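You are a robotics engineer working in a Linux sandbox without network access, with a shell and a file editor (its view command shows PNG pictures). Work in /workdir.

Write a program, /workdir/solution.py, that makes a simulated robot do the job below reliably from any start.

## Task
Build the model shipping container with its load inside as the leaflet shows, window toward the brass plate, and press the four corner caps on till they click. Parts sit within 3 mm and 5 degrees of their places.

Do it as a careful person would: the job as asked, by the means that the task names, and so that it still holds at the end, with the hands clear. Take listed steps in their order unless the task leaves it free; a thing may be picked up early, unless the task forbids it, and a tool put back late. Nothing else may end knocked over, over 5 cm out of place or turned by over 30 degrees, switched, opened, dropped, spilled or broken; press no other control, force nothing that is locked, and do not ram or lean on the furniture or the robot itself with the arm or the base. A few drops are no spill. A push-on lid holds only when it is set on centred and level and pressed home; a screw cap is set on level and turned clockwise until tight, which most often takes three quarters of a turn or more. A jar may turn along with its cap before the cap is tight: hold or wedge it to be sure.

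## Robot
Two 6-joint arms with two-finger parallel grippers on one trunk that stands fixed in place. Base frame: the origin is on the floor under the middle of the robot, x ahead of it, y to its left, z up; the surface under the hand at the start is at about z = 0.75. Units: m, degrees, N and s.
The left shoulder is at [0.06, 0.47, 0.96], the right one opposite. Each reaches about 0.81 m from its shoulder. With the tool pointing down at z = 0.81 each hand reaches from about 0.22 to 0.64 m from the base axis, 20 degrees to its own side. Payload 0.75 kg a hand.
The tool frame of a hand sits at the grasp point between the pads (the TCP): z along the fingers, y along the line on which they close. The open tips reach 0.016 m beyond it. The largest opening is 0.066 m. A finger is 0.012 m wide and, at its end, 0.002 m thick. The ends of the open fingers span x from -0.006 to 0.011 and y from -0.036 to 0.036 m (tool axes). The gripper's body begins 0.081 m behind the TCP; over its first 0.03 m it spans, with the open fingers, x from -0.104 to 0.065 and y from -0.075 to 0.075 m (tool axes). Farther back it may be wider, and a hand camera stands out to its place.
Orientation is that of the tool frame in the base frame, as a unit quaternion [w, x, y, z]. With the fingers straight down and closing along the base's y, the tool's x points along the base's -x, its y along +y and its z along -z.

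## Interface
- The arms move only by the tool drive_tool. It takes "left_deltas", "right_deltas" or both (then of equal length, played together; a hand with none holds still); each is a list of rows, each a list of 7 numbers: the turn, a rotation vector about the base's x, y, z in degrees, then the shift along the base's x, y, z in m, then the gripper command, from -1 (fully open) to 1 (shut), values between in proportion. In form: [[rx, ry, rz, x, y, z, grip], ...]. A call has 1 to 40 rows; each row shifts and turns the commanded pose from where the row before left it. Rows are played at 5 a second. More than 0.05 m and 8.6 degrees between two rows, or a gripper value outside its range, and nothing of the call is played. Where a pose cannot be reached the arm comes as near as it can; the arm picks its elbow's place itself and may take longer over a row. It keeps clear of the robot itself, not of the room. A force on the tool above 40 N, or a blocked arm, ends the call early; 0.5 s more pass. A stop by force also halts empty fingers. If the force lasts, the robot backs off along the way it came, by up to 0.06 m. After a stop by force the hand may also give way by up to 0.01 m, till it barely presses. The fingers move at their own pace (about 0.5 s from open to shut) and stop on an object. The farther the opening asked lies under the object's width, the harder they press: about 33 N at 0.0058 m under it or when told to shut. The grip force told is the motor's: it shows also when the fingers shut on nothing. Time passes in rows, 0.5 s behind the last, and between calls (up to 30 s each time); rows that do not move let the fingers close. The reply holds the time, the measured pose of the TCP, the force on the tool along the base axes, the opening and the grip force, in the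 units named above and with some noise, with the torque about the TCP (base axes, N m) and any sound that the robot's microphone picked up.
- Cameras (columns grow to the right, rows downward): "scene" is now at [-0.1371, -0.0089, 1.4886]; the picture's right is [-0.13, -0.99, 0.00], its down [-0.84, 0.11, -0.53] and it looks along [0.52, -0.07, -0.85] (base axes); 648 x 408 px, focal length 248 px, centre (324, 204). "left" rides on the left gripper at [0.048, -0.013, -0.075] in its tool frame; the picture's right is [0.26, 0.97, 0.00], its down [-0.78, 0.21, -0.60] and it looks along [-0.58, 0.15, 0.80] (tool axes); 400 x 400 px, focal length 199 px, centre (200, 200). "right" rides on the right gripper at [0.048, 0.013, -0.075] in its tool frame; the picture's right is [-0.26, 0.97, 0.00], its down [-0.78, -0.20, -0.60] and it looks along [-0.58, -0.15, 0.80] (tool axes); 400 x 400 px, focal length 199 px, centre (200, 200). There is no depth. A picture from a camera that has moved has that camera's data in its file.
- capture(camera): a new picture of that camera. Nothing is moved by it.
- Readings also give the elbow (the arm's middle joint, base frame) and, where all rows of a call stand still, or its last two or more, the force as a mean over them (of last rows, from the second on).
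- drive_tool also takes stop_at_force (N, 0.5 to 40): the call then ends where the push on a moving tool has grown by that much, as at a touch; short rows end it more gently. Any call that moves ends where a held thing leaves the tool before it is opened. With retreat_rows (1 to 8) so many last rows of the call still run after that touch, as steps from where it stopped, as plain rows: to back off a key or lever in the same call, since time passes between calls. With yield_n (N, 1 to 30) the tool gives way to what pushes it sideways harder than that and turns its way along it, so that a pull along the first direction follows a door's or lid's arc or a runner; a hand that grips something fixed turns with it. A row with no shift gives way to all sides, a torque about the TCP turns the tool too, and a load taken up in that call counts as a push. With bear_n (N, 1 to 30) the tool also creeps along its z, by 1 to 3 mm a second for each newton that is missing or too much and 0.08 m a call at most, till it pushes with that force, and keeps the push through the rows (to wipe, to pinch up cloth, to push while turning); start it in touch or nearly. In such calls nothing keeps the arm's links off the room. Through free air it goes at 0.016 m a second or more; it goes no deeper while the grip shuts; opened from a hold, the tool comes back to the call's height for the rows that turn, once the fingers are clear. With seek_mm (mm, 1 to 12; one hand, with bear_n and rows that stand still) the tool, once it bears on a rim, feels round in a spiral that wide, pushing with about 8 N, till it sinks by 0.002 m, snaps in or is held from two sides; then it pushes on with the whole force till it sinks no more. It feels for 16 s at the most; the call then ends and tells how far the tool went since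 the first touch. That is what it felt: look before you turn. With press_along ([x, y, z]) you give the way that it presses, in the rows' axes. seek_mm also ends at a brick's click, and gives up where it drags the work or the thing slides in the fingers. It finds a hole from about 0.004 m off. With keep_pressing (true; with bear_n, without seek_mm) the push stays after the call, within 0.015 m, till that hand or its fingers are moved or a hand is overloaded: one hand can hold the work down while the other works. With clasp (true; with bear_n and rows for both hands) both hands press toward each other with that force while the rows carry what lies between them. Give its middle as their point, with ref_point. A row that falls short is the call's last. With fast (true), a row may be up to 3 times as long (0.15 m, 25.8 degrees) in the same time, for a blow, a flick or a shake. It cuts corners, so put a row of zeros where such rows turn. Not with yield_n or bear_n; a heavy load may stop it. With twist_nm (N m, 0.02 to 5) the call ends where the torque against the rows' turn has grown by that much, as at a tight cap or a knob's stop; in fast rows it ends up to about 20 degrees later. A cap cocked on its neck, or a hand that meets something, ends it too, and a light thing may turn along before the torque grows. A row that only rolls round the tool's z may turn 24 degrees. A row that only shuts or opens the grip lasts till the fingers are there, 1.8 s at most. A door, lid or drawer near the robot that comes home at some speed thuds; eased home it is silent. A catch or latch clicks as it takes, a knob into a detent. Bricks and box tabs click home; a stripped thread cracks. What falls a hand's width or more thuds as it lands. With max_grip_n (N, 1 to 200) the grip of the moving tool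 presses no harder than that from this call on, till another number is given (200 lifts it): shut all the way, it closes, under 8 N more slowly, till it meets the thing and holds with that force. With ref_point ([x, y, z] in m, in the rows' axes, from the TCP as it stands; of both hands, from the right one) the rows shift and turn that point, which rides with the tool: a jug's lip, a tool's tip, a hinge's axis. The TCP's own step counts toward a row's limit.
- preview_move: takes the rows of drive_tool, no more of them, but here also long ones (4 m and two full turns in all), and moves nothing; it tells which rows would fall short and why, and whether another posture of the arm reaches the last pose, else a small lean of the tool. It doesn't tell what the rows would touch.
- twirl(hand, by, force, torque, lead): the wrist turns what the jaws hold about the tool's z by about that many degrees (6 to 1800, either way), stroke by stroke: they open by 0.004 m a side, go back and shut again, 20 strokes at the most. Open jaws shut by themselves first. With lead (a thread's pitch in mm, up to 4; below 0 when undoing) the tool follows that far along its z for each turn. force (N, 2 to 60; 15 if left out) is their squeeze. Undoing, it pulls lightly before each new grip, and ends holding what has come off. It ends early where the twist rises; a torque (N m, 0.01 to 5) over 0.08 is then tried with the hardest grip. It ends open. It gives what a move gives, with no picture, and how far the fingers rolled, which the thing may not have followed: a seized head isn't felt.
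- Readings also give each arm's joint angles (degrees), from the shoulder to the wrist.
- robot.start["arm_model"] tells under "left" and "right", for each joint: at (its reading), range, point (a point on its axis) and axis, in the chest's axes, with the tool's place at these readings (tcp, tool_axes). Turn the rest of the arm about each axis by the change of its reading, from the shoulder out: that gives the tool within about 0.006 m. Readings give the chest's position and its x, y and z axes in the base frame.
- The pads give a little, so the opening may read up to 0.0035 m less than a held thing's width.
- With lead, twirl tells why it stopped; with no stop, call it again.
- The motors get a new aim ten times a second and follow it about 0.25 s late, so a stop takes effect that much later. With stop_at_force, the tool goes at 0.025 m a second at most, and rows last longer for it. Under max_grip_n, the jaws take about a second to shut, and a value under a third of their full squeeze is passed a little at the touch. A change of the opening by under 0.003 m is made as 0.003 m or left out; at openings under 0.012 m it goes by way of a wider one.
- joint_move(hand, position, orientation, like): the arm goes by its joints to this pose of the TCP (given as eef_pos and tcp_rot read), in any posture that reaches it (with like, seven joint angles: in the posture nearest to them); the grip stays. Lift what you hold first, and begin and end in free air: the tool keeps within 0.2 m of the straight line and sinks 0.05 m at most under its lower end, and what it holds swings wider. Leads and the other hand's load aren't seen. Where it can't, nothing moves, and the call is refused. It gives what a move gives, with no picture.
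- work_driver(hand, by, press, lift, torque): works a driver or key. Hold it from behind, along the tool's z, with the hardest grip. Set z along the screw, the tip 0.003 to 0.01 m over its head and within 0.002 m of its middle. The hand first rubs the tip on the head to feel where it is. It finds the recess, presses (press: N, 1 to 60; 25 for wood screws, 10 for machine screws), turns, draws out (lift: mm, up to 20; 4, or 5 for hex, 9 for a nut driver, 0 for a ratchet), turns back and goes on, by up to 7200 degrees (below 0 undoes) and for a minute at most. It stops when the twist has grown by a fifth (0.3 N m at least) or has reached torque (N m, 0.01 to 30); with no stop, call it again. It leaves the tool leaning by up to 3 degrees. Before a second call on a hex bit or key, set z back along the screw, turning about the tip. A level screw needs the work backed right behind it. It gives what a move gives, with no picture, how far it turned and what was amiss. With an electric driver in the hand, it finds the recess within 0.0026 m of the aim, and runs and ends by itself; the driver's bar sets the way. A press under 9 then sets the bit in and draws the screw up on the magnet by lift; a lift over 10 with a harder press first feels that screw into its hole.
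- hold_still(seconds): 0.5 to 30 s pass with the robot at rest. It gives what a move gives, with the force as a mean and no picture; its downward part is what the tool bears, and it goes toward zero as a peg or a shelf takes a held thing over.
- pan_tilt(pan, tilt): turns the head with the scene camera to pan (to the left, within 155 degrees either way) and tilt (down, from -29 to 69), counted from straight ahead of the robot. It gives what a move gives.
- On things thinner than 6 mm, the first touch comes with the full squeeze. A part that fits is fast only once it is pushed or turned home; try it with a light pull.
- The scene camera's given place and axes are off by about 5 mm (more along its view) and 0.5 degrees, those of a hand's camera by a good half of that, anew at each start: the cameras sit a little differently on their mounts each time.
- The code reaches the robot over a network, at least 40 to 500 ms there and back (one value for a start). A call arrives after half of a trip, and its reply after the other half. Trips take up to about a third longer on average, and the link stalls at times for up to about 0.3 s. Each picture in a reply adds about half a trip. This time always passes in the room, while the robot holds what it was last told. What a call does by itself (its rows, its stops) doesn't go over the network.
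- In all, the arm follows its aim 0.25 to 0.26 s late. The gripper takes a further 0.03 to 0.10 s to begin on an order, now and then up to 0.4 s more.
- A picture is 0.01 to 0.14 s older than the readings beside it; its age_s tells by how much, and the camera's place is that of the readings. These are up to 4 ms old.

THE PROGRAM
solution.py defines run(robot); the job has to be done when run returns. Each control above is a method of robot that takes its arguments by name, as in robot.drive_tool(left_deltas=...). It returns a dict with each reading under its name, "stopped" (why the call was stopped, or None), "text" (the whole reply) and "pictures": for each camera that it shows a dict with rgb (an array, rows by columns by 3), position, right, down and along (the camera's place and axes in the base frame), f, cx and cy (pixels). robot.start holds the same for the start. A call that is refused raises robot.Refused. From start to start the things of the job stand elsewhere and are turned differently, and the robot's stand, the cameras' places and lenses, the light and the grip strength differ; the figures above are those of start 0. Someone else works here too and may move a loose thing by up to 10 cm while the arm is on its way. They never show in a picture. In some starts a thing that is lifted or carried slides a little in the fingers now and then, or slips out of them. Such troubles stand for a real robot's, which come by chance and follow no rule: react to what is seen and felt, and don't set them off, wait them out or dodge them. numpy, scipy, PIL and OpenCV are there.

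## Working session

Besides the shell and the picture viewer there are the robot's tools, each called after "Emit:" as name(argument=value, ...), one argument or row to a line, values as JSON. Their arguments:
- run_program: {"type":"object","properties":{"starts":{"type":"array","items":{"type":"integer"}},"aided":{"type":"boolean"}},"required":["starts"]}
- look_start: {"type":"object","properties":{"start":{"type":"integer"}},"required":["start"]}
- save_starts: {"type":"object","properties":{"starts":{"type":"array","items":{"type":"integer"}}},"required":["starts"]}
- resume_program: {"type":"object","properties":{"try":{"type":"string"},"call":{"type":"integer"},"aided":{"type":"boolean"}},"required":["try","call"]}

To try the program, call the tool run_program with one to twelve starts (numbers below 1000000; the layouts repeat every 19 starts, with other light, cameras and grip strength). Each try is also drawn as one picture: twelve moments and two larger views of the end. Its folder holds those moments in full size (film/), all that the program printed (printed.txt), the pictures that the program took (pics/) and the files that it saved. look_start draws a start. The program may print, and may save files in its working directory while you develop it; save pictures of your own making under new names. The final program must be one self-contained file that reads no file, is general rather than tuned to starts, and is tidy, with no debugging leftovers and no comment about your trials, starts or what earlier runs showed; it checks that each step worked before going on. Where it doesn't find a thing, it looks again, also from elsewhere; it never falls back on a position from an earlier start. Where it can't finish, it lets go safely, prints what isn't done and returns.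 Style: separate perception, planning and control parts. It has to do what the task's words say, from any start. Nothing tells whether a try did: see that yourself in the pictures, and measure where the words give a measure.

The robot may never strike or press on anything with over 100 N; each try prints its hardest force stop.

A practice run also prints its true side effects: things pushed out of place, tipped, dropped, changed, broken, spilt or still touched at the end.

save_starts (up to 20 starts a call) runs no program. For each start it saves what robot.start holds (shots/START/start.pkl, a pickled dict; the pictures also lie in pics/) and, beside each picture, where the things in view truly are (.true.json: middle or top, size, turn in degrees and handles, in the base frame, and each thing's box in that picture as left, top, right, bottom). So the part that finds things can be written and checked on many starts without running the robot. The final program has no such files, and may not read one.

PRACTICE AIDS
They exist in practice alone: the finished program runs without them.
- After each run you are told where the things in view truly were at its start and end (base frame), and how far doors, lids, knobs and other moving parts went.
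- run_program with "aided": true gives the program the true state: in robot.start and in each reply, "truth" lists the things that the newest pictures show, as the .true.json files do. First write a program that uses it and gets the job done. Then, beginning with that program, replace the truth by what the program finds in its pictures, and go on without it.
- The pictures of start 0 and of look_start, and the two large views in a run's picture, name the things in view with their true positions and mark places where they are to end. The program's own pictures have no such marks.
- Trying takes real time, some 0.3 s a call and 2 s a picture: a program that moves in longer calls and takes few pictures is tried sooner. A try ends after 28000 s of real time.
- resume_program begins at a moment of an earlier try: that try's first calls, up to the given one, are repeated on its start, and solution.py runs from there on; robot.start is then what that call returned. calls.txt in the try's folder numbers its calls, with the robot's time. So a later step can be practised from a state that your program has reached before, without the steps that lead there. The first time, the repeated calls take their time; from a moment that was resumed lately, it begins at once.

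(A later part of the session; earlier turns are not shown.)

```bash
cd /workdir; cat src/40_belief.py src/50_picture.py
```

```text
# ======================================================================================
# Perception: one Kalman filter over the arms' errors, the cameras' mounts and all things
# ======================================================================================

def spread(tilt, yaw, across, up):
    """Standard deviations for the six entries of a twist, from degrees and millimetres."""
    return np.array([tilt * DEG, tilt * DEG, yaw * DEG, across * MM, across * MM, up * MM])


class Frame:
    """A pose relative to a parent frame (None is the base), with its six entries in the filter."""

    def __init__(self, parent, local):
        self.parent, self.local, self.slot = parent, local, None

    @property
    def pose(self):
        return self.local if self.parent is None else self.parent.pose @ self.local

    def jacobian(self, size):
        """How the filter's entries move this frame, as a twist in the base frame."""
        result = np.zeros((6, size)) if self.parent is None else self.parent.jacobian(size)
        result[:, self.slot] += adjoint(self.pose)
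        return result

    def state(self):
        return self.local

    def correct(self, start, change):
        self.local = nudge(start, change)


class Thing(Frame):
    def __init__(self, kind, local):
        super().__init__(None, local)
        self.kind, self.shape, self.solid = kind, kind.shape, kind.solid

    @property
    def middle(self):
        return apply(self.pose, self.shape.middle)


class Fixture:
    """Something in the way that is not measured."""

    def __init__(self, shape, place):
        self.shape, self.solid, self.pose = shape, shape, place


class Linkage:
    """Where an arm's links put the tool, given the readings and the errors of its joints and base."""

    def __init__(self, chain):
        self.chain, self.joints, self.errors, self.slot = chain, np.zeros(6), np.zeros(9), None

    @property
    def pose(self):
        return self.pose_at(self.joints)

    def pose_at(self, joints):
        return shifted(self.chain.tool(joints + self.errors[:6]), self.errors[6:])

    def joints_for(self, tools):
        tools = np.array(tools)
        tools[..., :3, 3] -= self.errors[6:]
        return self.chain.solve(tools) - self.errors[:6]

    def jacobian(self, size):
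        _, points, axes = self.chain.forward(self.joints + self.errors[:6])
        result = np.zeros((6, size))
        result[:, self.slot] = np.c_[np.c_[axes, np.cross(points + self.errors[6:], axes)].T, np.eye(6)[:, 3:]]
        return result

    def state(self):
        return self.errors

    def correct(self, start, change):
        self.errors = start + change


class Hand(Frame):
    """The true tool frame: the linkage's, but for a small error that changes with the posture."""

    WOBBLE = spread(0.1, 0.1, 0.3, 0.3)

    def __init__(self, name):
        super().__init__(Linkage(Chain(SIDES[name])), np.eye(4))
        self.name, self.opening = name, WIDEST
        self.camera = Frame(self, CAMERA_MOUNT[name])

    def pose_at(self, joints):
        return self.parent.pose_at(joints) @ self.local

    def joints_for(self, tools):
        return self.parent.joints_for(tools @ inverse(self.local))

    def limbs(self):
        elbow, wrist = self.parent.chain.forward(self.parent.joints + self.parent.errors[:6])[1][2:4]
        return [Fixture(gripper_shape(round(self.opening / MM)), self.pose),
                Fixture(FOREARM_SHAPE, pose(wrist, turn_onto(Z, elbow - wrist)))]


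class Belief:
    """What is known of the robot and the things, and how well."""

    def __init__(self):
        self.cov, self.members, self.things, self.fixtures = np.zeros((0, 0)), [], [], []
        self.table_sides = np.array([[-1.0, 0, 0.25]])
        self.hands = {name: Hand(name) for name in SIDES}
        for hand in self.hands.values():
            self.enter(hand.parent, np.r_[np.array([1.5, 1.2, 1.2, 2.2, 2.2, 2.2]) * DEG, [1.2 * MM] * 3])
            self.enter(hand, hand.WOBBLE)
            self.enter(hand.camera, spread(0.35, 0.35, 2.5, 3))

    def enter(self, member, sigmas):
        size = len(self.cov)
        member.slot = slice(size, size + len(sigmas))
        self.cov = np.pad(self.cov, (0, len(sigmas)))
        self.members.append(member)
        self.reset(member, sigmas)
        return member

    def add(self, kind, place, sigmas):
        self.things.append(self.enter(Thing(kind, place), sigmas))
        return self.things[-1]

    def remove(self, thing):
        self.things.remove(thing)
        self.members.remove(thing)
        self.cov = np.delete(np.delete(self.cov, thing.slot, 0), thing.slot, 1)
        for member in self.members:
            if member.slot.start > thing.slot.start:
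                member.slot = slice(member.slot.start - 6, member.slot.stop - 6)

    def all(self, kind):
        return [thing for thing in self.things if thing.kind is kind]

    def other(self, hand):
        return next(other for other in self.hands.values() if other is not hand)

    def held(self, hand):
        return next((thing for thing in self.things if thing.parent is hand), None)

    def bodies(self, hand=None):
        """All things and fixtures, and the arm that this hand may meet."""
        return self.things + self.fixtures + (self.other(hand).limbs() if hand else [])

    def table_room(self, points):
        """How far inside the table's edge each point lies."""
        return -(points[:, :2] @ self.table_sides[:, :2].T + self.table_sides[:, 2]).max(1)

    def reset(self, member, sigmas):
        self.cov[member.slot] = self.cov[:, member.slot] = 0
        self.loosen(member, sigmas)

    def loosen(self, member, sigmas, axes=None):
        """Adds doubt along the member's own axes, or along those of a pose in the base frame."""
        root = np.diag(sigmas) if axes is None else adjoint(inverse(member.pose) @ axes) * sigmas
        self.cov[member.slot, member.slot] += root @ root.T

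    def put(self, thing, parent, place, sigmas):
        """Takes the thing to be at that place in the base frame, riding on the parent."""
        thing.parent, thing.local = parent, place if parent is None else inverse(parent.pose) @ place
        self.reset(thing, sigmas)

    def read(self, hand, joints, opening):
        """Takes new readings of an arm; the farther it went, the less is known of its wobble."""
        kept = np.exp(-norm((joints - hand.parent.joints) * [5, 5, 4, 2, 2, 1.5]))
        hand.parent.joints, hand.opening = joints, opening
        hand.local = blend(np.eye(4), hand.local, kept)
        self.cov[hand.slot] *= kept
        self.cov[:, hand.slot] *= kept
        self.loosen(hand, hand.WOBBLE * np.sqrt(1 - kept ** 2))

    def relation(self, frame, other):
        """How the filter's entries move the frame against another, as a twist along its own axes."""
        size = len(self.cov)
        return adjoint(inverse(frame.pose)) @ (frame.jacobian(size) - (other.jacobian(size) if other else 0))

    def doubt(self, frame, other):
        rows = self.relation(frame, other)
        return rows @ self.cov @ rows.T

    def update(self, camera, measure, rounds, hints=()):
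        """An iterated update. measure(round) gives (thing, information, pull) against the camera.

        Hints are (thing, twist) pairs: where a search found things, for the first round to start from.
        """
        starts, change = [member.state() for member in self.members], np.zeros(len(self.cov))
        shrink = 0
        for step in range(-1 if hints else 0, rounds):
            firm = np.diag(spread(0.3, 0.3, 0.3, 0.3) ** -2)
            found = [(thing, firm, firm @ twist) for thing, twist in hints] if step < 0 else measure(step)
            if not found:
                break
            rows = np.vstack([self.relation(thing, camera) for thing, _, _ in found])
            information = block_diag(*[item[1] for item in found])
            pull = np.concatenate([item[2] for item in found]) + information @ rows @ change
            reach = self.cov @ rows.T
            gain = reach @ np.linalg.inv(np.eye(len(rows)) + information @ rows @ reach)
            change, shrink = gain @ pull, gain @ information @ reach.T
            for member, start in zip(self.members, starts):
                member.correct(start, change[member.slot])
        self.cov = self.cov - shrink
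        self.cov = (self.cov + self.cov.T) / 2

    def pin(self, thing, place, sigmas, against=None):
        """Takes it as measured that the thing is at that place, with these errors along the base's axes."""
        axes = block_diag(place[:3, :3], place[:3, :3])
        information = axes.T @ np.diag(sigmas ** -2.0) @ axes
        self.update(against, lambda step: [(thing, information, information @ twist_between(thing.pose, place))], 2)


# ======================================================================================
# Perception: pictures
# ======================================================================================

def convex_hides(corners, eye, points, margin):
    """Whether the hull of the corners, grown by the margin, lies between the eye and each point."""
    planes = ConvexHull(corners).equations
    height, slope = planes[:, :3] @ eye + planes[:, 3] - margin, (points - eye) @ planes[:, :3].T
    crossing = -height / np.where(np.abs(slope) < 1e-12, 1e-12, slope)
    enter = np.where(slope < 0, crossing, 0).max(1)
    return np.where(slope >= 0, crossing, 1).min(1).clip(max=1) > np.maximum(enter, 0)


def shrunk(image, size):
    return cv2.erode(image, np.ones((size, size), np.uint8), borderValue=0)


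class Picture:
    """One picture with the frame of its camera, its edges and its colours."""

    # For each colour: the middle and the spread of log(red/green), log(blue/green) and log(brightness),
    # all counted from those of the table top.
    COLOURS = {
        "table": ((0, 0.03, 0), (0.05, 0.08, 0.55)),
        "wood": ((0.19, -0.25, -0.2), (0.05, 0.1, 0.5)),
        "plinth": ((0.17, -0.05, -0.8), (0.15, 0.15, 0.45)),
        "green": ((-0.75, -0.4, -0.5), (0.3, 0.2, 0.8)),
        "red": ((1.15, 0, -0.2), (0.3, 0.18, 0.7)),
        "orange": ((0.7, -0.7, 0.05), (0.2, 0.35, 0.3)),
        "blue": ((-0.28, 0.55, -0.7), (0.25, 0.17, 0.8)),
        "sky": ((-0.16, 0.25, 0), (0.09, 0.07, 0.45)),
        "white": ((0.01, 0.11, 0.1), (0.04, 0.045, 0.35)),
        "ivory": ((0.09, 0.03, -0.1), (0.045, 0.06, 0.45)),
        "yellow": ((0.22, -1.2, -0.1), (0.12, 0.45, 0.8)),
    }

    def __init__(self, data, camera, hand=None):
        self.rgb, self.camera, self.hand = np.asarray(data["rgb"], np.uint8), camera, hand
        self.focal, self.centre = data["f"], np.array([data["cx"], data["cy"]]) - 0.55
        self.size = np.array(self.rgb.shape[1::-1])
        self.fingers, self.cache, self.white, self.mount = [], {}, None, np.eye(4)
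        self.pose, self.free = camera.pose, shrunk(np.ones(self.rgb.shape[:2], np.uint8), 7)
        if hand:
            self.joints, self.opening = hand.parent.joints, hand.opening
            self.mask_fingers()

    def mask_fingers(self):
        """Marks what the fingers hide, anew whenever the camera's mount is known better."""
        if self.hand and norm(self.mount[:3, 3] - self.camera.local[:3, 3]) > 0.5 * MM:
            self.mount, self.cache = self.camera.local, {}
            self.fingers = [apply(inverse(self.mount), corners) for corners in finger_corners(self.opening)]
            free = np.ones(self.rgb.shape[:2], np.uint8)
            for corners in self.fingers:
                cv2.fillConvexPoly(free, cv2.convexHull(np.int32(self.pixels(corners).clip(-9000, 9000))), 0)
            self.free = shrunk(free, 7)

    def pixels(self, seen):
        """The pixels of points given in the camera's frame."""
        return self.focal * seen[..., :2] / np.maximum(seen[..., 2:], 2 * MM) + self.centre

    def project(self, points):
        return self.pixels(apply(inverse(self.pose), points))

    def covers(self, middles, radius):
        """Whether balls of that radius reach into the picture, near enough to be made out."""
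        seen = apply(inverse(self.pose), middles)
        inside = (np.abs(seen[:, :2]) < seen[:, 2:] * self.size / 2 / self.focal + radius).all(1)
        return inside & (norm(seen, 1) < (0.45 + radius if self.hand else 2))

    def lookup(self, image, points):
        """An image's values at the pixels of these points of the base frame, and whether each is in view."""
        column, row = np.int32(self.project(points) + 0.5).clip(0, self.size - 1).T
        return image[row, column], self.free[row, column]

    def shows(self, points):
        return self.covers(points, 0) * self.lookup(self.free, points)[1].astype(float)

    def cached(self, key, make):
        """An image that is made once and kept in whole hundredths."""
        if key not in self.cache:
            self.cache[key] = np.int8(np.rint(100 * make()).clip(-127, 127))
        return self.cache[key]

    @functools.lru_cache(maxsize=2)
    def smooth(self):
        return cv2.GaussianBlur(np.float32(self.rgb) / 255, (0, 0), 0.6)

    @functools.lru_cache(maxsize=2)
    def tints(self):
        logs = np.log(self.smooth() + 0.02)
        return np.dstack([logs[..., 0] - logs[..., 1], logs[..., 2] - logs[..., 1],
                          np.maximum(np.maximum(logs[..., 0], logs[..., 1]), logs[..., 2])])

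    def table_tint(self):
        """The tint of the table top: the commonest pale colour where the table should be."""
        grid = np.mgrid[0.28:0.62:0.008, -0.45:0.45:0.008, TABLE:TABLE + 1].reshape(3, -1).T
        tints, seen = self.lookup(self.tints(), grid)
        tints = tints[(seen > 0) & (np.abs(tints[:, :2] + 0.08) < 0.25).all(1) & (tints[:, 2] > -1.3)]
        if len(tints) < 60:
            return None
        near = cKDTree(tints[:, :2]).query_ball_point(tints[::5, :2], 0.03)
        return np.median(tints[max(near, key=len)], 0)

    def colour(self, name):
        """How well each pixel fits the colour, from 0 to 100."""
        def make():
            middle, width = np.float32(self.COLOURS[name])
            away = ((self.tints() - np.float32(self.white + middle)) / width) ** 2 @ np.float32([1, 1, 1]) / 3
            return 1 / (1 + away * away * away)
        return self.cached(name, make)

    def ridges(self, blur):
        """Thin edges as doubled directions, so that both senses of an edge add up, blurred by so many pixels."""
        def thin():
            image = np.sqrt(self.smooth())
            dx, dy = cv2.Sobel(image, -1, 1, 0) / 8, cv2.Sobel(image, -1, 0, 1) / 8
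            field = np.dstack([(dy * dy - dx * dx).sum(2), -2 * (dx * dy).sum(2)])
            power = norm(field, 2) + 1e-9
            crest = power / cv2.dilate(power, np.ones((3, 3), np.uint8))
            return field * (crest * self.free / (power + 0.02 ** 2))[..., None]

        def blurred():
            return cv2.GaussianBlur(np.float32(self.cached("thin", thin)), (0, 0), blur) * (0.5 + blur) / 100
        return self.cached(blur, blurred)

    def profiles(self, pixels, normals, reach):
        """The contrast across edges, in half pixels out to the reach on either side."""
        steps = np.arange(-reach - 1, reach + 1.1, 0.5)
        across = pixels[:, None] + steps[:, None] * normals[:, None]
        colours = 0
        for along in (-1.5, 0, 1.5):
            spots = np.float32(across + along * normals[:, None, ::-1] * (1, -1))
            colours = colours + cv2.remap(self.smooth(), spots, None, cv2.INTER_CUBIC) / 3
        return steps[1:-1], norm(colours[:, 2:] - colours[:, :-2], 2), colours.mean((1, 2))


class Trace:
    """The visible edge points of a thing in a picture, and how far from them the picture's edges lie."""

    def __init__(self, picture, thing, others):
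        self.picture, self.thing = picture, thing
        place, shape = thing.pose, thing.shape
        eye = apply(inverse(place), picture.pose[:3, 3])
        pixel = max(norm(eye - shape.middle) - shape.radius / 2, 0.05) / picture.focal
        marks, pieces = shape.edges(eye, int(np.clip(round(4 * pixel / shape.STEP), 1, 8)))
        self.points, self.tangents, self.pieces = marks[:, 0], marks[:, 1], pieces
        self.locate()
        self.keep((self.seen[:, 2] > 0.02) & (self.length > 0.2)
                  & (np.abs(self.pixels - picture.size / 2) < picture.size / 2 - 6).all(1))
        self.keep(~shape.hides(eye, self.points))
        for corners in picture.fingers:
            margin = 0.3 * MM if thing.parent is picture.hand else 1.5 * MM
            self.keep(~convex_hides(corners, np.zeros(3), self.seen, margin))
        for other in others:
            if other is not thing and len(self.points):
                back = inverse(other.pose) @ place
                there, points = apply(back, eye), apply(back, self.points)
                if self.passes(there - other.shape.middle, points - there, other.shape.radius):
                    self.keep(~other.shape.hides(there, points, -0.5 * MM))
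        self.crowded = np.zeros(len(self.points))
        self.fit, self.pixel = 0.0, pixel

    @staticmethod
    def passes(start, rays, radius):
        share = (-(rays @ start) / (rays ** 2).sum(1)).clip(0, 1)
        return (norm(start + share[:, None] * rays, 1) < radius + 2 * MM).any()

    def keep(self, chosen):
        for name in ("points", "tangents", "pieces", "seen", "pixels", "normals", "length", "rows"):
            setattr(self, name, getattr(self, name)[chosen])

    def locate(self):
        """Projects the points, and works out how a twist of the thing moves them across their edges."""
        view = inverse(self.picture.pose) @ self.thing.pose
        self.seen = apply(view, self.points)
        depth = np.maximum(self.seen[:, 2:], 2 * MM)
        slopes, along = self.seen[:, :2] / depth, self.tangents @ view[:3, :3].T
        along = along[:, :2] - slopes * along[:, 2:]
        self.length = norm(along, 1) + 1e-9
        self.pixels = self.picture.pixels(self.seen)
        self.normals = along[:, ::-1] * (-1, 1) / self.length[:, None]
        pull = np.c_[self.normals, -(self.normals * slopes).sum(1)] @ view[:3, :3] * self.picture.focal / depth
        self.rows = np.c_[np.cross(self.points, pull), pull]

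    def match(self, reach):
        """The offset to the best edge within reach of each point, and how clear that edge is."""
        steps, contrast, level = self.picture.profiles(self.pixels, self.normals, reach)
        clear = contrast / (0.02 + 0.06 * level[:, None])
        peak = (contrast[:, 1:-1] >= contrast[:, :-2]) & (contrast[:, 1:-1] > contrast[:, 2:])
        merit = peak * np.minimum(clear[:, 1:-1], 2) * np.exp(-1.4 * (steps[1:-1] / reach) ** 2)
        best, each = merit.argmax(1) + 1, np.arange(len(merit))
        before, top, after = (contrast[each, best + shift] for shift in (-1, 0, 1))
        offsets = steps[best] + 0.25 * np.clip((after - before) / np.maximum(2 * top - before - after, 1e-9), -1, 1)
        return offsets, peak.any(1) * np.clip(1.5 * clear[each, best] - 0.5, 0, 1)

    def measure(self, reach):
        """The information on the thing's twist, and the pull on it. Points of one piece share an error."""
        self.locate()
        self.offsets, self.clarity = self.match(reach)
        self.fit = np.mean(self.clarity * (np.abs(self.offsets) < 0.8 + 0.3 * MM / self.pixel))
        weights = self.clarity / (1 + (self.offsets / (0.3 * reach)) ** 2) ** 2 / 0.4 ** 2
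        members = self.pieces == np.unique(self.pieces)[:, None]
        shared = 0.2 ** 2 + (0.12 * MM / self.pixel) ** 2 + 0.8 ** 2 * (members @ self.crowded) / members.sum(1)
        totals = (members * weights) @ np.c_[self.rows, self.offsets]
        both = self.rows.T @ (weights[:, None] * np.c_[self.rows, self.offsets])
        both -= totals[:, :6].T @ (totals / (members @ weights + 1 / shared)[:, None])
        return self.thing, both[:, :6], both[:, 6]


def mark_crowded(traces):
    """Marks points that have a parallel edge so near that the two blur together."""
    pixels, normals = (np.vstack([getattr(trace, name) for trace in traces]) for name in ("pixels", "normals"))
    first, second = cKDTree(pixels).query_pairs(4.0, output_type="ndarray").T
    gap = np.abs(((pixels[first] - pixels[second]) * normals[first]).sum(1))
    near = (np.abs((normals[first] * normals[second]).sum(1)) > 0.95) & (gap > 0.5) & (gap < 2.8)
    crowded = np.zeros(len(pixels))
    crowded[first[near]] = crowded[second[near]] = 1
    for trace, part in zip(traces, np.split(crowded, np.cumsum([len(trace.points) for trace in traces]))):
        trace.crowded = part
```

```bash
cd /workdir; cat src/55_search.py src/60_sight.py src/65_find.py
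```

```text
# ======================================================================================
# Perception: searching pictures for the pose of a thing
# ======================================================================================

RANDOM = np.random.default_rng(1)


def judge(picture, kind, poses, blur, count):
    """For each pose, sums of evidence and of weight: edges, colour inside, colour just outside."""
    marks, outline_only = kind.sketches[count]
    points, tangents, first, second = np.float32(marks).transpose(1, 0, 2)
    views = np.float32(inverse(picture.pose) @ poses)
    turns, shifts = views[:, :3, :3].transpose(1, 0, 2).reshape(-1, 3), views[:, :3, 3].T[..., None]
    eyes = -np.einsum("nij,ni->nj", views[:, :3, :3], views[:, :3, 3])
    width, height = picture.size

    def land(local):
        x, y, z = (turns @ np.float32(local).T).reshape(3, len(poses), -1) + shifts
        near = 1 / np.maximum(z, 0.01)
        x, y = x * near, y * near
        column = (x * picture.focal + float(picture.centre[0] + 0.5)).clip(0, width - 1).astype(np.int32)
        row = (y * picture.focal + float(picture.centre[1] + 0.5)).clip(0, height - 1).astype(np.int32)
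        index = row * int(width) + column
        return x, y, near, index, picture.free.take(index) * (z > 0.02)

    fronts = [eyes @ normals.T > (points * normals).sum(1) for normals in (first, second)]
    outline = fronts[0] ^ fronts[1]
    x, y, near, index, free = land(points)
    dx, dy, dz = (turns @ tangents.T).reshape(3, len(poses), -1)
    dx, dy = dx - x * dz, dy - y * dz
    length = np.sqrt(dx * dx + dy * dy) + 1e-6
    weight = (outline | (fronts[0] & ~outline_only)) * free * near
    field = picture.ridges(blur).reshape(-1, 2).take(index, 0).astype(np.float32)
    sums = [(weight * (field[..., 0] * (dx * dx - dy * dy) + 2 * field[..., 1] * dx * dy) / length).sum(1) / count,
            (weight * length).sum(1) / count]
    colour = picture.colour(kind.colour)
    for local, chosen in ((kind.filling, 1), (points[::2] + 3 * MM * (first + second)[::2], outline[:, ::2])):
        _, _, near, index, free = land(local)
        weight = chosen * free * near / len(local)
        sums += [(weight * colour.take(index)).sum(1), weight.sum(1)]
    return np.array(sums)


def merit(pictures, kind, poses, blur, count=60):
    """How well each pose of a thing explains the pictures."""
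    sums, middles = np.zeros((6, len(poses))), poses[:, :3] @ np.r_[kind.shape.middle, 1]
    for picture in pictures:
        shown = np.flatnonzero(picture.covers(middles, kind.shape.radius))
        for first in range(0, len(shown), 1500):
            chosen = shown[first:first + 1500]
            sums[:, chosen] += judge(picture, kind, poses[chosen], blur, count)
    edges, inside, outside = sums[::2] / 100 / (sums[1::2] + [[0.4], [0.6], [0.2]])
    return edges + 0.5 * inside - (0 if kind is PALLET else 0.35) * outside


def nudged(start, twists):
    steps = np.tile(np.eye(4), (len(twists), 1, 1))
    steps[:, :3, :3], steps[:, :3, 3] = Rotation.from_rotvec(twists[:, :3]).as_matrix(), twists[:, 3:]
    return start @ steps


def anneal(pictures, kind, start, root, blur, count):
    """The best pose near the start and its merit; root @ root.T is the covariance of the twist to it.

    The steps are measured in pixels and shrink together with the blur of the edges.
    """
    points = kind.sketches[60][0][:, 0]
    probes = nudged(start, np.vstack([np.zeros(6), 0.01 * root.T]))
    moves = []
    for picture in pictures:
        pixels = np.array([picture.project(apply(probe, points)) for probe in probes])
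        shown = picture.lookup(picture.free, apply(start, points))[1] > 0
        moves.append((pixels[1:, shown] - pixels[0, shown]).reshape(6, -1) / 0.01)
    moves = np.hstack(moves)
    squares, directions = np.linalg.eigh(moves @ moves.T / max(moves.shape[1], 1))
    best, steps = np.zeros((1, 6)), np.eye(6)
    levels = [level for level in (6, 4, 2.5) if level <= blur] + [1.6, 1.6, 1, 1, 1]
    for number, level in enumerate(levels):
        noise = RANDOM.standard_normal((count * (1 if number else 3), 6)) @ steps.T
        tries = np.vstack([best, best[np.arange(len(noise)) % len(best)] + noise])
        merits = merit(pictures, kind, nudged(start, tries @ root.T), level, 60 if level > 3 else 200)
        order = np.argsort(0.003 * (tries ** 2).sum(1) - merits)
        best, left = tries[order[:max(3, count // (10 + 3 * number))]], len(levels) - number
        steps = directions / np.sqrt(4 + squares.clip(0) / (level * min(0.5, 0.1 * left)) ** 2)
    return nudge(start, root @ best[0]), merits[order[0]]


def root_of(cov):
    values, vectors = np.linalg.eigh(cov)
    return vectors * np.sqrt(values.clip(0))


def about_middle(kind, sigmas):
    """A root of the covariance for turns about a thing's middle rather than its origin."""
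    return adjoint(pose(kind.shape.middle)) @ np.diag(sigmas)


class Sight:
    """Brings pictures into the belief."""

    GOOD = 0.45

    def __init__(self, belief):
        self.belief, self.whites, self.bar = belief, {}, self.GOOD

    def picture(self, data, hand=None):
        if hand:
            camera = hand.camera
        else:
            camera = self.belief.enter(Frame(None, camera_pose(data)), spread(0.6, 0.6, 5, 8))
        picture = Picture(data, camera, hand)
        tints = self.whites.setdefault(hand, [])
        if len(tints) < 5 and picture.table_tint() is not None:
            tints.append(picture.table_tint())
        picture.white = np.median(tints, 0) if tints else np.array([-0.05, -0.15, -0.5])
        return picture

    def place(self, picture):
        """Brings the pose of an earlier picture up to date with what is known of the arm."""
        hand = picture.hand
        picture.mask_fingers()
        picture.pose = hand.parent.pose_at(picture.joints) @ hand.camera.local if hand else picture.camera.pose

    def refine(self, thing, pictures):
        """Fits one thing to these pictures. Gives the share of its visible edges that they show."""
        traces = [self.observe(picture, [thing]).get(thing) for picture in pictures]
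        fits, sizes = np.array([(0, 3)] + [(trace.fit, len(trace.points)) for trace in traces if trace]).T
        return fits @ sizes / sizes.sum()

    def traces(self, picture, things):
        picture.pose = picture.camera.pose
        near = [thing for thing in things if picture.covers(thing.middle[None], thing.shape.radius)[0]]
        bodies = self.belief.bodies(picture.hand)
        traces = [Trace(picture, thing, bodies) for thing in near]
        traces = [trace for trace in traces if len(trace.points) >= 6]
        if traces:
            mark_crowded(traces)
        return traces

    def blur_of(self, trace):
        """By how many pixels the trace may be off."""
        doubt = self.belief.doubt(trace.thing, trace.picture.camera)
        return np.sqrt(np.percentile(((trace.rows @ doubt) * trace.rows).sum(1), 85))

    def absorb(self, picture, things, hints=()):
        """Updates the belief by those of the things that fit the picture. Gives the traces of all."""
        belief, traces = self.belief, []
        saved = belief.cov.copy(), [member.state() for member in belief.members]

        def measure(step):
            picture.pose = picture.camera.pose
            if step == 0:
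                traces[:] = self.traces(picture, things)
            return [trace.measure((3.0, 2.5, 2.0, 1.5, 1.5)[step]) for trace in traces]

        belief.update(picture.camera, measure, 5, hints)
        picture.pose = picture.camera.pose
        poor = [trace for trace in traces if trace.fit < self.bar]
        if poor or not traces:
            belief.cov = saved[0]
            for member, state in zip(belief.members, saved[1]):
                member.correct(state, np.zeros(member.slot.stop - member.slot.start))
            rest = [trace.thing for trace in traces if trace not in poor]
            return poor + (self.absorb(picture, rest, [hint for hint in hints if hint[0] in rest]) if rest else [])
        return traces

    def seek(self, trace):
        """Searches as far around a thing as it is in doubt, then absorbs it."""
        thing, picture, blur = trace.thing, trace.picture, self.blur_of(trace)
        root = root_of(self.belief.doubt(thing, picture.camera))
        place, _ = anneal([picture], thing.kind, thing.pose, 1.2 * root, blur / 1.5, 150 if blur < 6 else 500)
        return self.absorb(picture, [thing], [(thing, twist_between(thing.pose, place))])

    def has_moved(self, picture, thing, sigmas, axes):
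        """Whether the picture is explained better if the thing has moved by about that much."""
        doubt, root = self.belief.doubt(thing, picture.camera), adjoint(inverse(thing.pose) @ axes) * sigmas
        _, near = anneal([picture], thing.kind, thing.pose, root_of(doubt), 2.5, 80)
        _, far = anneal([picture], thing.kind, thing.pose, root_of(doubt + root @ root.T), 6, 300)
        note("moved?", thing.kind.name, near, far)
        return far > near + 0.06

    def observe(self, picture, things=None):
        """Absorbs a picture. Gives the trace of each thing that should show in it."""
        hand, done = picture.hand, {}
        picture.mask_fingers()
        if hand:
            now = hand.parent.joints, hand.opening
            self.belief.read(hand, picture.joints, picture.opening)
        left = list(self.belief.things if things is None else things)
        while left:
            traces = self.traces(picture, left)
            sure = [trace.thing for trace in traces if self.blur_of(trace) < 1.5]
            if not traces:
                break
            largest = max(traces, key=lambda trace: len(trace.points) * trace.thing.shape.radius)
            taken = sure if largest.thing in sure else [largest.thing]
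            done.update({trace.thing: trace for trace in
                         (self.absorb(picture, sure) if largest.thing in sure else self.seek(largest))})
            left = [trace.thing for trace in traces if trace.thing not in taken]
        picture.pose = picture.camera.pose
        if hand:
            self.belief.read(hand, *now)
        return done


def camera_pose(data):
    axes = np.array([data["right"], data["down"], data["along"]], float).T
    return pose(data["position"], Rotation.from_matrix(axes).as_matrix())


# ======================================================================================
# Perception: finding the things
# ======================================================================================

def flat_poses(spots, yaws):
    """Level poses at each of the spots with each of the yaws."""
    poses = np.tile(np.eye(4), (len(spots), len(yaws), 1, 1))
    poses[:, :, :3, :3], poses[:, :, :3, 3] = about(2, np.asarray(yaws, float)), np.asarray(spots)[:, None]
    return poses.reshape(-1, 4, 4)


def ground(belief, points):
    """The height of the table or board under each point."""
    heights = np.full(len(points), TABLE)
    for board in belief.all(BOARD):
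        heights[(np.abs(apply(inverse(board.pose), points)[:, :2]) < BOARD.shape.high[:2]).all(1)] = BOARD_TOP
    return heights


def overlap(kind, place, other):
    """Which share of a thing at that place would lie inside the other thing."""
    return np.mean(other.solid.distance(apply(inverse(other.pose) @ place, kind.bulk)) < (other.kind in PARTS) * 1.5 * MM)


class Finder:
    """Searches whole pictures for things that are not yet known."""

    AREA = np.mgrid[0.18:0.72:0.005, -0.66:0.62:0.005, TABLE:TABLE + 1].reshape(3, -1).T

    def __init__(self, sight):
        self.sight, self.belief = sight, sight.belief

    def votes(self, pictures, colour, points, radius):
        """How much the pictures show that colour at each point, where no known thing explains it."""
        total, weights = np.zeros(len(points)), np.full(len(points), 0.3)
        for picture in pictures:
            shown = np.flatnonzero(picture.covers(points, 0))
            values, seen = picture.lookup(picture.colour(colour), points[shown])
            claimed = np.zeros_like(picture.free)
            for thing in self.belief.things:
                if thing.kind in PARTS and picture.covers(thing.middle[None], radius)[0]:
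                    outline = cv2.convexHull(np.int32(picture.project(apply(thing.pose, thing.shape.corners))))
                    cv2.fillConvexPoly(claimed, outline.clip(-9000, 9000), 1)
            weight = seen * (1 - picture.lookup(claimed, points[shown])[0])
            weight = weight / norm(points[shown] - picture.pose[:3, 3], 1)
            total[shown] += weight * values / 100
            weights[shown] += weight
        return total / weights

    def outline_table(self, pictures):
        """Takes the table to be the hull of the largest pale patch at its height."""
        rows = len(np.unique(self.AREA[:, 0]))
        pale = np.uint8(self.votes(pictures, "table", self.AREA, 0) > 0.55).reshape(rows, -1)
        labels = cv2.connectedComponents(cv2.morphologyEx(pale, cv2.MORPH_OPEN, np.ones((3, 3))))[1].ravel()
        if labels.any():
            patch = self.AREA[labels == np.bincount(labels)[1:].argmax() + 1]
            boards = [apply(board.pose, BOARD.shape.corners) for board in self.belief.all(BOARD)]
            self.belief.table_sides = ConvexHull(np.vstack([patch] + boards)[:, :2]).equations

    def plinth(self, scene):
        """The pose of the plinth in a picture of the whole table, or None."""
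        spots = np.mgrid[0.3:0.68:0.008, -0.32:0.27:0.008, TABLE:TABLE + 1].reshape(3, -1).T
        poses = flat_poses(spots, np.arange(0, 180, 6) * DEG)
        start = poses[merit([scene], PLINTH, poses, 2.5).argmax()]
        place, worth = anneal([scene], PLINTH, start, np.diag(spread(0, 3, 5, 0)), 2.5, 100)
        note("plinth", worth, place[:2, 3], yaw_of(place) / DEG)
        return place if worth > 0.3 else None

    def wood_middle(self, scene, plinth, side):
        """The middle of the wood that shows on one side of the plinth."""
        points = self.AREA[(self.AREA[:, 1] - plinth.middle[1]) * side > 0.08]
        points = points[(np.abs(points[:, 0] - plinth.middle[0]) < 0.2) & (np.abs(points[:, 1] - plinth.middle[1]) < 0.5)]
        weights = self.votes([scene], "wood", points, 0) ** 2 + 1e-3
        return weights @ points / weights.sum()

    def guesses(self, pictures, kind, area, count):
        """The likeliest resting poses within the area, well apart from each other."""
        spots, poses, radius = np.c_[area[:, :2], ground(self.belief, area)], [], kind.shape.radius
        if kind in WALLS:
            spots[:, 2] = RACK_FLOOR
        if kind is BOARD:
            spots[:, 2] = TABLE
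        for stance in kind.stances:
            cue = apply(stance, Z * kind.cue[1])
            votes = self.votes(pictures, kind.cue[0], spots + cue, radius)
            period = np.pi if stance[2, 2] ** 2 < 0.5 else 2 * np.pi / kind.folds if kind.folds else 1e-3
            yaws = np.linspace(0, period, int(period * min(radius, 0.12) / (7 * MM)) + 1, endpoint=False)
            poses.append(flat_poses(spots[votes > min(0.45, 0.7 * votes.max())], yaws) @ stance)
        poses = np.vstack(poses)
        merits, middles, found = merit(pictures, kind, poses, 2.5), poses[:, :3] @ np.r_[kind.shape.middle, 1], []
        while len(found) < count and len(poses) and merits.max() > 0.2:
            best = merits.argmax()
            clash = any(overlap(kind, poses[best], other) > 0.3 for other in self.belief.things)
            found += [] if clash else [poses[best]]
            merits[norm(middles - middles[best], 1) < (8 * MM if clash else min(0.6 * radius, 20 * MM))] = 0
        return found

    def leanings(self, kind, place):
        """The pose, and one that leans on a board's edge if it lies across one."""
        middle = apply(place, kind.shape.middle)
        for board in self.belief.all(BOARD):
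            local = apply(inverse(board.pose), middle)[:2]
            beyond = np.abs(local) - BOARD.shape.high[:2]
            if -8 * MM < beyond.max() < kind.shape.radius < 50 * MM:
                outward = board.pose[:3, beyond.argmax()] * np.sign(local[beyond.argmax()])
                lifted = np.r_[middle[:2], TABLE + 8 * MM + kind.height / 2]
                return [place, pose(lifted, rot(np.cross(Z, outward) * 21 * DEG)) @ shifted(place, -middle)]
        return [place]

    def best_pictures(self, pictures, kind, place, count):
        points = apply(place, kind.sketches[60][0][:, 0])
        worth = [picture.shows(points).sum() / norm(place[:3, 3] - picture.pose[:3, 3]) for picture in pictures]
        return [pictures[index] for index in np.argsort(worth)[::-1][:count] if worth[index] > 0]

    def find(self, pictures, kind, wanted, area=AREA):
        """Adds up to so many things of that kind to the belief, and gives them."""
        for picture in pictures:
            self.sight.place(picture)
        level = kind in (BOARD, PLINTH)
        root = about_middle(kind, spread(0, 2, 6, 0) if level else spread(*(1, 2, 4, 1) if kind in WALLS else (10, 5, 4, 3)))
        tries, found = [], []
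        for guess in self.guesses(pictures, kind, area, wanted + 3):
            chosen = self.best_pictures(pictures, kind, guess, 8 if kind.shape.radius > 0.1 else 4)
            tries += [anneal(chosen, kind, start, root, 4, 50)[0] for start in self.leanings(kind, guess) if chosen]
        merits = merit(pictures, kind, np.array(tries).reshape(-1, 4, 4), 1.6, 200)
        for index in np.argsort(-merits):
            place = tries[index]
            if len(found) < wanted and all(overlap(kind, place, other) < 0.3 for other in self.belief.things):
                thing = self.belief.add(kind, place, spread(0.03, 1, 3, 0.3) if level else spread(2, 2, 1.5, 1.5))
                fit = self.sight.refine(thing, self.best_pictures(pictures, kind, place, 6))
                note("found", kind.name, merits[index], fit, thing.middle)
                if fit > 0.3 and merits[index] > max(0.45, 1.05 - fit):
                    self.settle(thing, pictures)
                    found.append(thing)
                else:
                    self.belief.remove(thing)
        return found

    def settle(self, thing, pictures):
        """Uses that a thing which is nearly level on the table or a board must rest flat on it."""
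        kind = thing.kind
        if kind in (BOARD, PLINTH):
            return
        if kind is CAP and self.hole_on_top(thing, pictures):
            self.belief.put(thing, None, thing.pose @ pose(Z * kind.height, rot(Y * np.pi)), spread(2, 2, 1, 1))
        place = thing.pose
        if not kind.folds and abs(place[2, 2]) < 0.7:
            place = place @ turn(Z * np.arctan2(-place[2, 1], -place[2, 0]))
            self.belief.put(thing, None, place, spread(2, 2, 1, 1))
        upward = place[:3, np.abs(place[2, :3]).argmax()]
        matrix = turn_onto(upward * np.sign(upward[2]), Z) @ place[:3, :3]
        floor = RACK_FLOOR if kind in WALLS else ground(self.belief, thing.middle[None])[0]
        flat = shifted(kind.resting(matrix.round(9)), np.r_[thing.middle[:2], floor])
        if norm(twist_between(place, flat)[:3]) < (6 if kind is not CAP else 12) * DEG and abs(flat[2, 3] - place[2, 3]) < 4 * MM:
            self.belief.pin(thing, flat, spread(1.5 if kind in WALLS else 0.1, 1000, 1000, 0.3))

    @staticmethod
    def hole_on_top(cap, pictures):
        """Whether the dark spot of a cap's hole shows on the end that is taken for its top."""
        evidence = 0
        ring = np.array([rot(Z * angle)[:, 0] for angle in np.arange(6) * np.pi / 3])
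        for picture in pictures:
            eye = apply(inverse(cap.pose), picture.pose[:3, 3])
            sign, end = (1, CAP.height * Z) if eye[2] > 0 else (-1, 0 * Z)
            points = apply(cap.pose, end + np.vstack([0 * Z, ring * MM, ring * 5.5 * MM]))
            reds, seen = picture.lookup(picture.smooth()[..., 0], points)
            if seen.all() and picture.hand:
                evidence += sign * (0.75 - reds[:7].min() / np.median(reds[7:])) * (eye[2] / (eye @ eye)) ** 4
        return evidence > 0

    def face_brass_plate(self, plinth, pictures):
        """Turns the plinth's frame so that the brass plate is on its -y side. False if it is not sure."""
        evidence = 0
        for picture, side in itertools.product(pictures, (-1, 1)):
            face = np.array([(x, 66 * side, 6.6) for x in (-30, -15, 0, 15, 30, -115, -100, -85, 85, 100, 115)]) * MM
            sight = apply(inverse(plinth.pose), picture.pose[:3, 3]) - face[2]
            tints, seen = picture.lookup(picture.tints(), apply(plinth.pose, face))
            pixels = 12 * MM * picture.focal * side * sight[1] / (sight @ sight)
            if pixels > 1.5 and seen[:5].sum() > 2 and seen[5:].sum() > 2:
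                yellow = tints[:, 0] - tints[:, 1]
                contrast = np.median(yellow[:5][seen[:5] > 0]) - np.median(yellow[5:][seen[5:] > 0])
                evidence -= side * np.clip(contrast - 0.3, -0.3, 0.6) * min(pixels, 5)
        note("brass", evidence)
        if evidence < 0:
            plinth.local = plinth.local @ turn(Z * np.pi)
            signs = np.ones(len(self.belief.cov))
            signs[plinth.slot] = (-1, -1, 1, -1, -1, 1)
            self.belief.cov *= np.outer(signs, signs)
        return abs(evidence) > 1.5
```

```bash
cd /workdir; cat src/70_space.py src/75_grasp.py
```

```text
# ======================================================================================
# Planning: free space and paths
# ======================================================================================

DOWN = np.diag([-1.0, 1.0, -1.0])
STAND = Fixture(Shape([block(250, 700, 830, 925, -70, 0)]), np.eye(4))
UNSEEN = Fixture(Shape([block(300, 700, 0, 130, 480, 0)]), pose(Z * TABLE))
LEAFLET = Shape([block(60, 220, 0, 250, 280, 0)])


def hand_balls(hand, opening):
    """Balls (middle and radius) that fill the fingers and, with some room to spare, the gripper."""
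    side, balls = hand.parent.chain.side, []
    for z in (15, 11, 6, 0, -7, -15, -25, -36, -48, -62):
        low, high, thickness = (np.interp(-z, -FINGER[:, 0], FINGER[:, column]) for column in (1, 2, 3))
        radius = thickness / 2
        balls += [(x, sign * (opening / 2 / MM + radius), z, radius)
                  for x in np.linspace(low + 0.8 * radius, high - 0.8 * radius, 3) for sign in (-1, 1)]
    balls += [(2, y, -97, 25) for y in np.linspace(-58, 58, 7)]
    balls += [(0, 0, z, 45) for z in (-135, -175, -215)]
    balls += [(55, -15 * side, -84, 19), (45, 0, -105, 24), (-45, 0, -115, 24)]
    balls += [ball for sign in (-1, 1) for ball in ((-80, 8 * sign, -108, 27), (-96, 15 * sign, -93, 13))]
    return np.array(balls) * MM


def load_balls(thing):
    """Balls that fill a held thing's box, in the tool's frame."""
    low, high = thing.shape.low, thing.shape.high
    radius = np.clip((high - low).min() / 2, 6 * MM, 10 * MM)
    axes = [np.linspace(a + min(radius, (b - a) / 2) * 0.7, b - min(radius, (b - a) / 2) * 0.7,
                        int((b - a) / (1.8 * radius)) + 2) for a, b in zip(low, high)]
    points = apply(thing.local, np.array(list(itertools.product(*axes))))
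    return np.c_[points, np.full(len(points), radius)]


def strain(joints, slack=0):
    """A cost that grows as joints near their limits or the arm is stretched; infinite beyond the slack."""
    room = (np.minimum(joints - JOINT_RANGE[0], JOINT_RANGE[1] - joints) + slack) / DEG
    cost = (np.maximum(1 - room / 14, 0) ** 2).sum(-1) + 1.5 * np.maximum(1 - room[..., 2] / 26, 0) ** 2
    return np.where((room > 0).all(-1), cost, np.inf)


class Space:
    """Where a hand can go."""

    FAR = 30 * MM

    def __init__(self, belief):
        self.belief, self.zones = belief, [STAND]

    def gaps(self, tools, balls, skip=(), hand=None):
        """For each tool pose, how near the balls come to anything, up to FAR; given a hand, to the other arm too."""
        points = np.einsum("nij,bj->nbi", tools[:, :3, :3], balls[:, :3]) + tools[:, None, :3, 3]
        gaps = np.minimum(points[..., 2] - balls[:, 3] - TABLE, self.FAR)
        extent = (norm(balls[:, :3], 1) + balls[:, 3]).max() + self.FAR
        for body in self.belief.bodies(hand) + self.zones:
            if body in skip or (hand and body is self.belief.held(hand)):
                continue
            back, solid = inverse(body.pose), body.solid
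            near = np.flatnonzero(norm(apply(back, tools[:, :3, 3]) - solid.middle, 1) < solid.radius + extent)
            local = apply(back, points[near])
            rows, columns = np.nonzero(np.maximum(solid.low - local, local - solid.high).max(2) - balls[:, 3] < gaps[near])
            gaps[near[rows], columns] = np.minimum(gaps[near[rows], columns],
                                                   solid.distance(local[rows, columns]) - balls[columns, 3])
        return gaps.min(1)

    def balls(self, hand):
        loads = [load_balls(thing) for thing in self.belief.things if thing.parent is hand]
        return np.vstack([hand_balls(hand, hand.opening)] + loads)

    @staticmethod
    def raised(hand, joints, rise):
        """The joints with the tool so much higher, drawn in toward the shoulder as far as that needs."""
        tool = shifted(hand.pose_at(joints), Z * rise)
        inward = unit((hand.parent.chain.shoulder - tool[:3, 3]) * (1, 1, 0))
        options = hand.joints_for(np.array([shifted(tool, inward * step) for step in np.arange(0, 0.15, 0.005)]))
        return options[np.argmax(options[:, 2] >= min(joints[2], 36 * DEG))]

    def route(self, hand, goal):
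        """Joint angles between which the arm can go straight from where it is to the goal."""
        start, balls = hand.parent.joints, self.balls(hand)
        heights = np.array([hand.pose_at(joints)[2, 3] for joints in (start, goal)])
        best = -np.inf, None
        for level in (heights.min(), *(heights.max() + np.array([0, 0.025, 0.05, 0.08, 0.12, 0.16]))):
            lifts = [self.raised(hand, joints, level - height) if level > height + 5 * MM else joints
                     for joints, height in zip((start, goal), heights)]
            stops = np.array([start, *lifts, goal])
            path = np.vstack([np.linspace(a, b, int(np.abs(b - a) @ (50, 50, 40, 20, 20, 10)) + 2)
                              for a, b in zip(stops, stops[1:])])
            tools = np.array([hand.pose_at(joints) for joints in path])
            gaps = self.gaps(tools, balls, hand=hand)
            gone = np.r_[0, np.cumsum(norm(np.diff(tools[:, :3, 3], axis=0), 1))]
            needed = np.minimum(np.minimum(gaps[0] + 0.15 * gone, gaps[-1] + 0.15 * (gone[-1] - gone)), 20 * MM)
            spare = (gaps - needed).min() if np.isfinite(strain(stops[1:], 4 * DEG)).all() else -np.inf
            best = max(best, (spare, stops[1:]), key=lambda item: item[0])
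            if spare > -2 * MM:
                break
        if best[0] < -12 * MM:
            raise Trouble("the way is not free")
        return best[1]


class Viewer:
    """Chooses where to hold a hand's camera."""

    def __init__(self, space):
        self.space, self.belief = space, space.belief
        tilts = [np.eye(3)] + [rot(rot(Z * angle)[:, 0] * tilt * DEG)
                               for tilt in (20, 38, 55) for angle in np.arange(8) * np.pi / 4]
        self.turns = np.array([pose(matrix=tilt @ rot(Z * angle) @ DOWN)
                               for tilt in tilts for angle in np.arange(12) * np.pi / 6])

    def choose(self, sample, target, points, distances, earlier=(), facing=None, near=None):
        """The joints that best show the points, with the target at one of the distances ahead of the fingers.

        The sample is a picture of the hand's camera. A view is worth less the more it is like an earlier
        picture, the less it looks along the direction given as facing, and the farther the joints are from
        those given as near, or else from where they are.
        """
        hand = sample.hand
        tools = np.vstack([pose(target) @ self.turns @ pose((0.29 * distance - 26 * MM, 0, -distance))
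                           for distance in distances])
        joints = hand.joints_for(tools)
        away = np.abs(joints - hand.parent.joints) @ (1, 1, 1, 0.7, 0.7, 0.5) if near is None else np.abs(joints - near) @ (0, 0, 0, 2, 0, 3)
        costs = 0.15 * strain(joints) + 0.1 * away
        apart = (tools - self.belief.other(hand).pose)[:, 1] @ (0, 0, -WRIST_TO_TOOL, 1) * hand.parent.chain.side
        tools, joints, costs = (values[np.isfinite(costs) & (apart > 0.12)] for values in (tools, joints, costs))
        cameras = tools @ hand.camera.local
        rays = points - cameras[:, None, :3, 3]
        pixels = np.int32(sample.pixels(np.einsum("nji,npj->npi", cameras[:, :3, :3], rays))).clip(0, sample.size - 1)
        lengths = norm(rays, 2)
        worth = shrunk(sample.free, 15)[pixels[..., 1], pixels[..., 0]] * np.minimum(1, (0.1 + min(distances)) / lengths)
        if facing is not None:
            worth = worth * (0.25 + np.abs(rays @ facing) / lengths)
        for picture in earlier:
            before = points - picture.pose[:3, 3]
            alike = np.exp(((rays * before).sum(2) / lengths / norm(before, 1) - 1) / 0.12)
            worth = worth * (1 - picture.shows(points) * (0.35 + 0.5 * alike))
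        order = np.argsort(costs - worth.mean(1) / worth.mean(1).max(initial=1e-6))[:300]
        order = order[self.space.gaps(tools[order], self.space.balls(hand), hand=hand) > 28 * MM][:25]
        if not len(order):
            raise Trouble("there is no place to look from")
        for body in self.belief.bodies(hand):
            back = inverse(body.pose)
            if norm(apply(back, target) - body.shape.middle) < 0.2 + body.shape.radius:
                for index in order:
                    worth[index] *= ~body.shape.hides(apply(back, cameras[index, :3, 3]), apply(back, points), -1.5 * MM)
        worth = worth[order].mean(1)
        return joints[order[np.argmin(costs[order] - worth / max(worth.max(), 1e-6))]]


# ======================================================================================
# Planning: grips, and how a part gets to its place
# ======================================================================================

class Grip:
    """A way to hold a part: closing along its y, leaning about that axis, more or less deep."""

    def __init__(self, kind, lean, shallow):
        matrix = rot(Y * lean) @ DOWN
        self.tool = pose(Z * kind.grip_height - matrix @ (PADS + Z * shallow), matrix)
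        self.cost = 0.5 * (min(abs(lean), 50 * DEG) / (25 * DEG)) ** 2 + shallow / (4 * MM)


class Station:
    """A pose where a part is taken up or put down, and the turns of the part that are all the same there.

    depth: how far the part slides in. play: how far it may be off, along its x and y, and still go in.
    """

    def __init__(self, local, turns, depth=0.0, play=(2 * MM, 0.7 * MM)):
        self.local, self.turns, self.depth, self.play = local, turns, depth, np.array(play)
        self.lift = max(depth, 8 * MM) + 16 * MM

    @property
    def place(self):
        return self.local


class Touch:
    """How a hand meets a part at a station: by which grip, with the part turned how, opened how wide."""

    def __init__(self, hand, grip, turn_about, opening, station):
        self.hand, self.grip, self.turn, self.opening, self.station = hand, grip, turn_about, opening, station

    def tool(self, place):
        return place @ self.turn @ self.grip.tool


def way_up(tools):
    """The direction nearest to straight up in which open fingers pass along a part."""
    up = Z - tools[..., :3, 1] * tools[..., 2:3, 1]
    return up / norm(up, -1)[..., None].clip(1e-6)


class Planner:
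    """Finds grips that suit both ends of a move, by way of a free spot if there is none."""

    CLEAR = 40 * MM
    RELAY = 4.0

    def __init__(self, space):
        self.space, self.belief = space, space.belief

    def rate(self, hand, kind, grips, station, skip, roughly=False):
        """The cost of each grip at the station, with the best turn of the part and opening for it."""
        tools = station.place @ station.turns[:, None] @ np.array([grip.tool for grip in grips])
        costs = np.where((tools[..., 2, 2] < -0.55) & (np.abs(tools[..., 2, 1]) < 0.6), 0.0, np.inf)
        open_ = np.isfinite(costs)
        tools, lifted = tools[open_], tools[open_]
        lifted[:, 2, 3] += station.lift
        joints = hand.joints_for(tools)
        cost = strain(joints) + strain(hand.joints_for(lifted)) + 0.1 * joints[:, 5] ** 2 + 0.3 * (1 + tools[:, 2, 2])
        openings = np.minimum(np.maximum(kind.width + np.array([14, 6]) * MM, (22 * MM, 14 * MM)), WIDEST)
        wide, left = np.zeros(len(tools), int), np.flatnonzero(np.isfinite(cost))
        steps = np.array([0] if roughly else [0, 0.2, 0.5, 1]) * max(station.lift, self.CLEAR)
        passing = np.repeat(tools[left, None], len(steps), 1)
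        passing[..., :3, 3] += way_up(tools[left])[:, None] * steps[:, None]
        extras = []
        for opening in openings[int(roughly or isinstance(station, Seat)):]:
            gaps = self.space.gaps(passing.reshape(-1, 4, 4), hand_balls(hand, opening), skip).reshape(-1, len(steps))
            extras.append(np.where(gaps.min(1) > 1 * MM, np.maximum(1 - gaps.min(1) / (5 * MM), 0) * 1.5, np.inf))
        extras = np.array(extras) + np.array([0, 0.7])[:len(extras), None]
        cost[left] += extras.min(0)
        wide[left] = extras.argmin(0) + 2 - len(extras)
        costs[open_], widths = cost, np.zeros(costs.shape)
        widths[open_] = openings[wide]
        best, each = costs.argmin(0), np.arange(len(grips))
        return costs[best, each], [Touch(hand, grips[index], station.turns[best[index]], widths[best[index], index], station)
                                   for index in each]

    def table(self, thing, grips, station, roughly=False):
        """The costs and touches of all grips of both hands at a station."""
        rated = [self.rate(hand, thing.kind, grips, station, [thing], roughly) for hand in self.belief.hands.values()]
        return np.concatenate([costs for costs, _ in rated]), [touch for _, touches in rated for touch in touches]

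    def spots(self, thing, handy):
        """Free level spots to put a part down, well apart from each other; if handy, a few near its own arm."""
        area = Finder.AREA[::7].copy()
        area[:, 2] = ground(self.belief, area)
        reach = min(thing.shape.radius, 45 * MM) + 14 * MM
        ring = np.array([rot(Z * angle)[:, 0] * reach for angle in np.arange(8) * np.pi / 4])
        level = np.all([ground(self.belief, area + step) == area[:, 2] for step in ring], 0)
        area = area[level & (self.belief.table_room(area) > reach + 15 * MM) & (area[:, 0] < 0.58)]
        room = np.full(len(area), 0.1)
        for body in self.belief.things + self.belief.fixtures:
            if body is not thing and getattr(body, "kind", None) is not BOARD:
                room = np.minimum(room, body.solid.distance(apply(inverse(body.pose), area + Z * 8 * MM)))
        chosen, far = [], np.abs(norm((area - Chain(side_of(thing)).shoulder)[:, :2], 1) - 0.38)
        for index in np.argsort(handy * 0.4 * far - room):
            if room[index] > reach and all(norm(area[index] - other) > 0.06 for other in chosen):
                chosen.append(area[index])
        return chosen[:5 if handy else 24]

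    def plan(self, thing, start, goal):
        """The touches at both ends of the next move of a part toward the goal, and the whole cost."""
        kind = thing.kind
        upright = abs(start.place[2, 2]) > 0.7 if len(kind.turns) > (kind.folds or 24) else start.place[2, 2] > 0.7
        leans = np.arange(-42, 43, 7) if upright else np.arange(-175, 181, 5)
        grips = [Grip(kind, lean * DEG, shallow * MM) for lean in leans for shallow in (0, 2.5)[:1 + upright]]
        own = np.tile([grip.cost for grip in grips], 2)
        (first, takes), (last, leaves) = self.table(thing, grips, start), self.table(thing, grips, goal)
        best = np.argmin(first + own + last)
        direct = (first + own + last)[best]
        if direct < 1.5 * self.RELAY:
            return takes[best], leaves[best], direct
        stations = self.stopovers(thing, upright)
        costs = np.array([self.table(thing, grips, station, True)[0] + extra for station, extra in stations])
        checked = {}
        while len(stations):
            onward = (costs + own + last).min(1) + self.RELAY
            onward = np.minimum(onward, (costs + own + (costs + onward[:, None]).min(0)).min(1) + self.RELAY)
            totals = first + own + costs + onward[:, None]
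            index, choice = np.unravel_index(totals.argmin(), totals.shape)
            if totals.min() >= direct:
                break
            if index in checked:
                return takes[choice], checked[index][choice], totals.min()
            exact, checked[index] = self.table(thing, grips, stations[index][0])
            costs[index] = exact + stations[index][1]
        if np.isfinite(direct):
            return takes[best], leaves[best], direct
        raise Trouble(f"no grip brings the {kind.name} to its place")

    def stopovers(self, thing, upright):
        """Stations on free spots, each with an extra cost. A part that is let go askew rights itself."""
        kind, tipping = thing.kind, np.arctan2(thing.kind.width, thing.kind.height)
        if upright:
            stances, turns, yaws = [(0, 0)], kind.turns, np.arange(0, 360 / (kind.folds or 360), 22.5)
        else:
            rests = [(0, tipping)] + [(np.pi / 2, np.pi / 2 - tipping)] * int(thing.pose[2, 2] < -0.7)
            stances = [(rest + share * limit, abs(share)) for rest, limit in rests for share in (-0.6, -0.4, 0, 0.4, 0.6)]
            turns, yaws = kind.turns[np.abs(kind.turns[:, 1, 1]) > 0.999], np.arange(0, 180, 30)
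            stances += [(-angle, extra) for angle, extra in stances[5:]]
        return [(Station(flat_pose(*spot, yaw * DEG) @ kind.resting(rot(Y * angle)), turns), 2 * extra)
                for spot in self.spots(thing, not upright) for yaw in yaws for angle, extra in stances]

    def suits(self, thing, station):
        """Whether the hand that holds a part can bring it to the station as it is held now."""
        hand = thing.parent
        tools = np.array([shifted(station.place, Z * station.lift * share) @ inverse(thing.local) for share in (0, 0.5, 1)])
        gaps = self.space.gaps(tools, hand_balls(hand, hand.opening + 4 * MM), [thing])
        return np.isfinite(strain(hand.joints_for(tools), 4 * DEG)).all() and gaps.min() > -1 * MM
```

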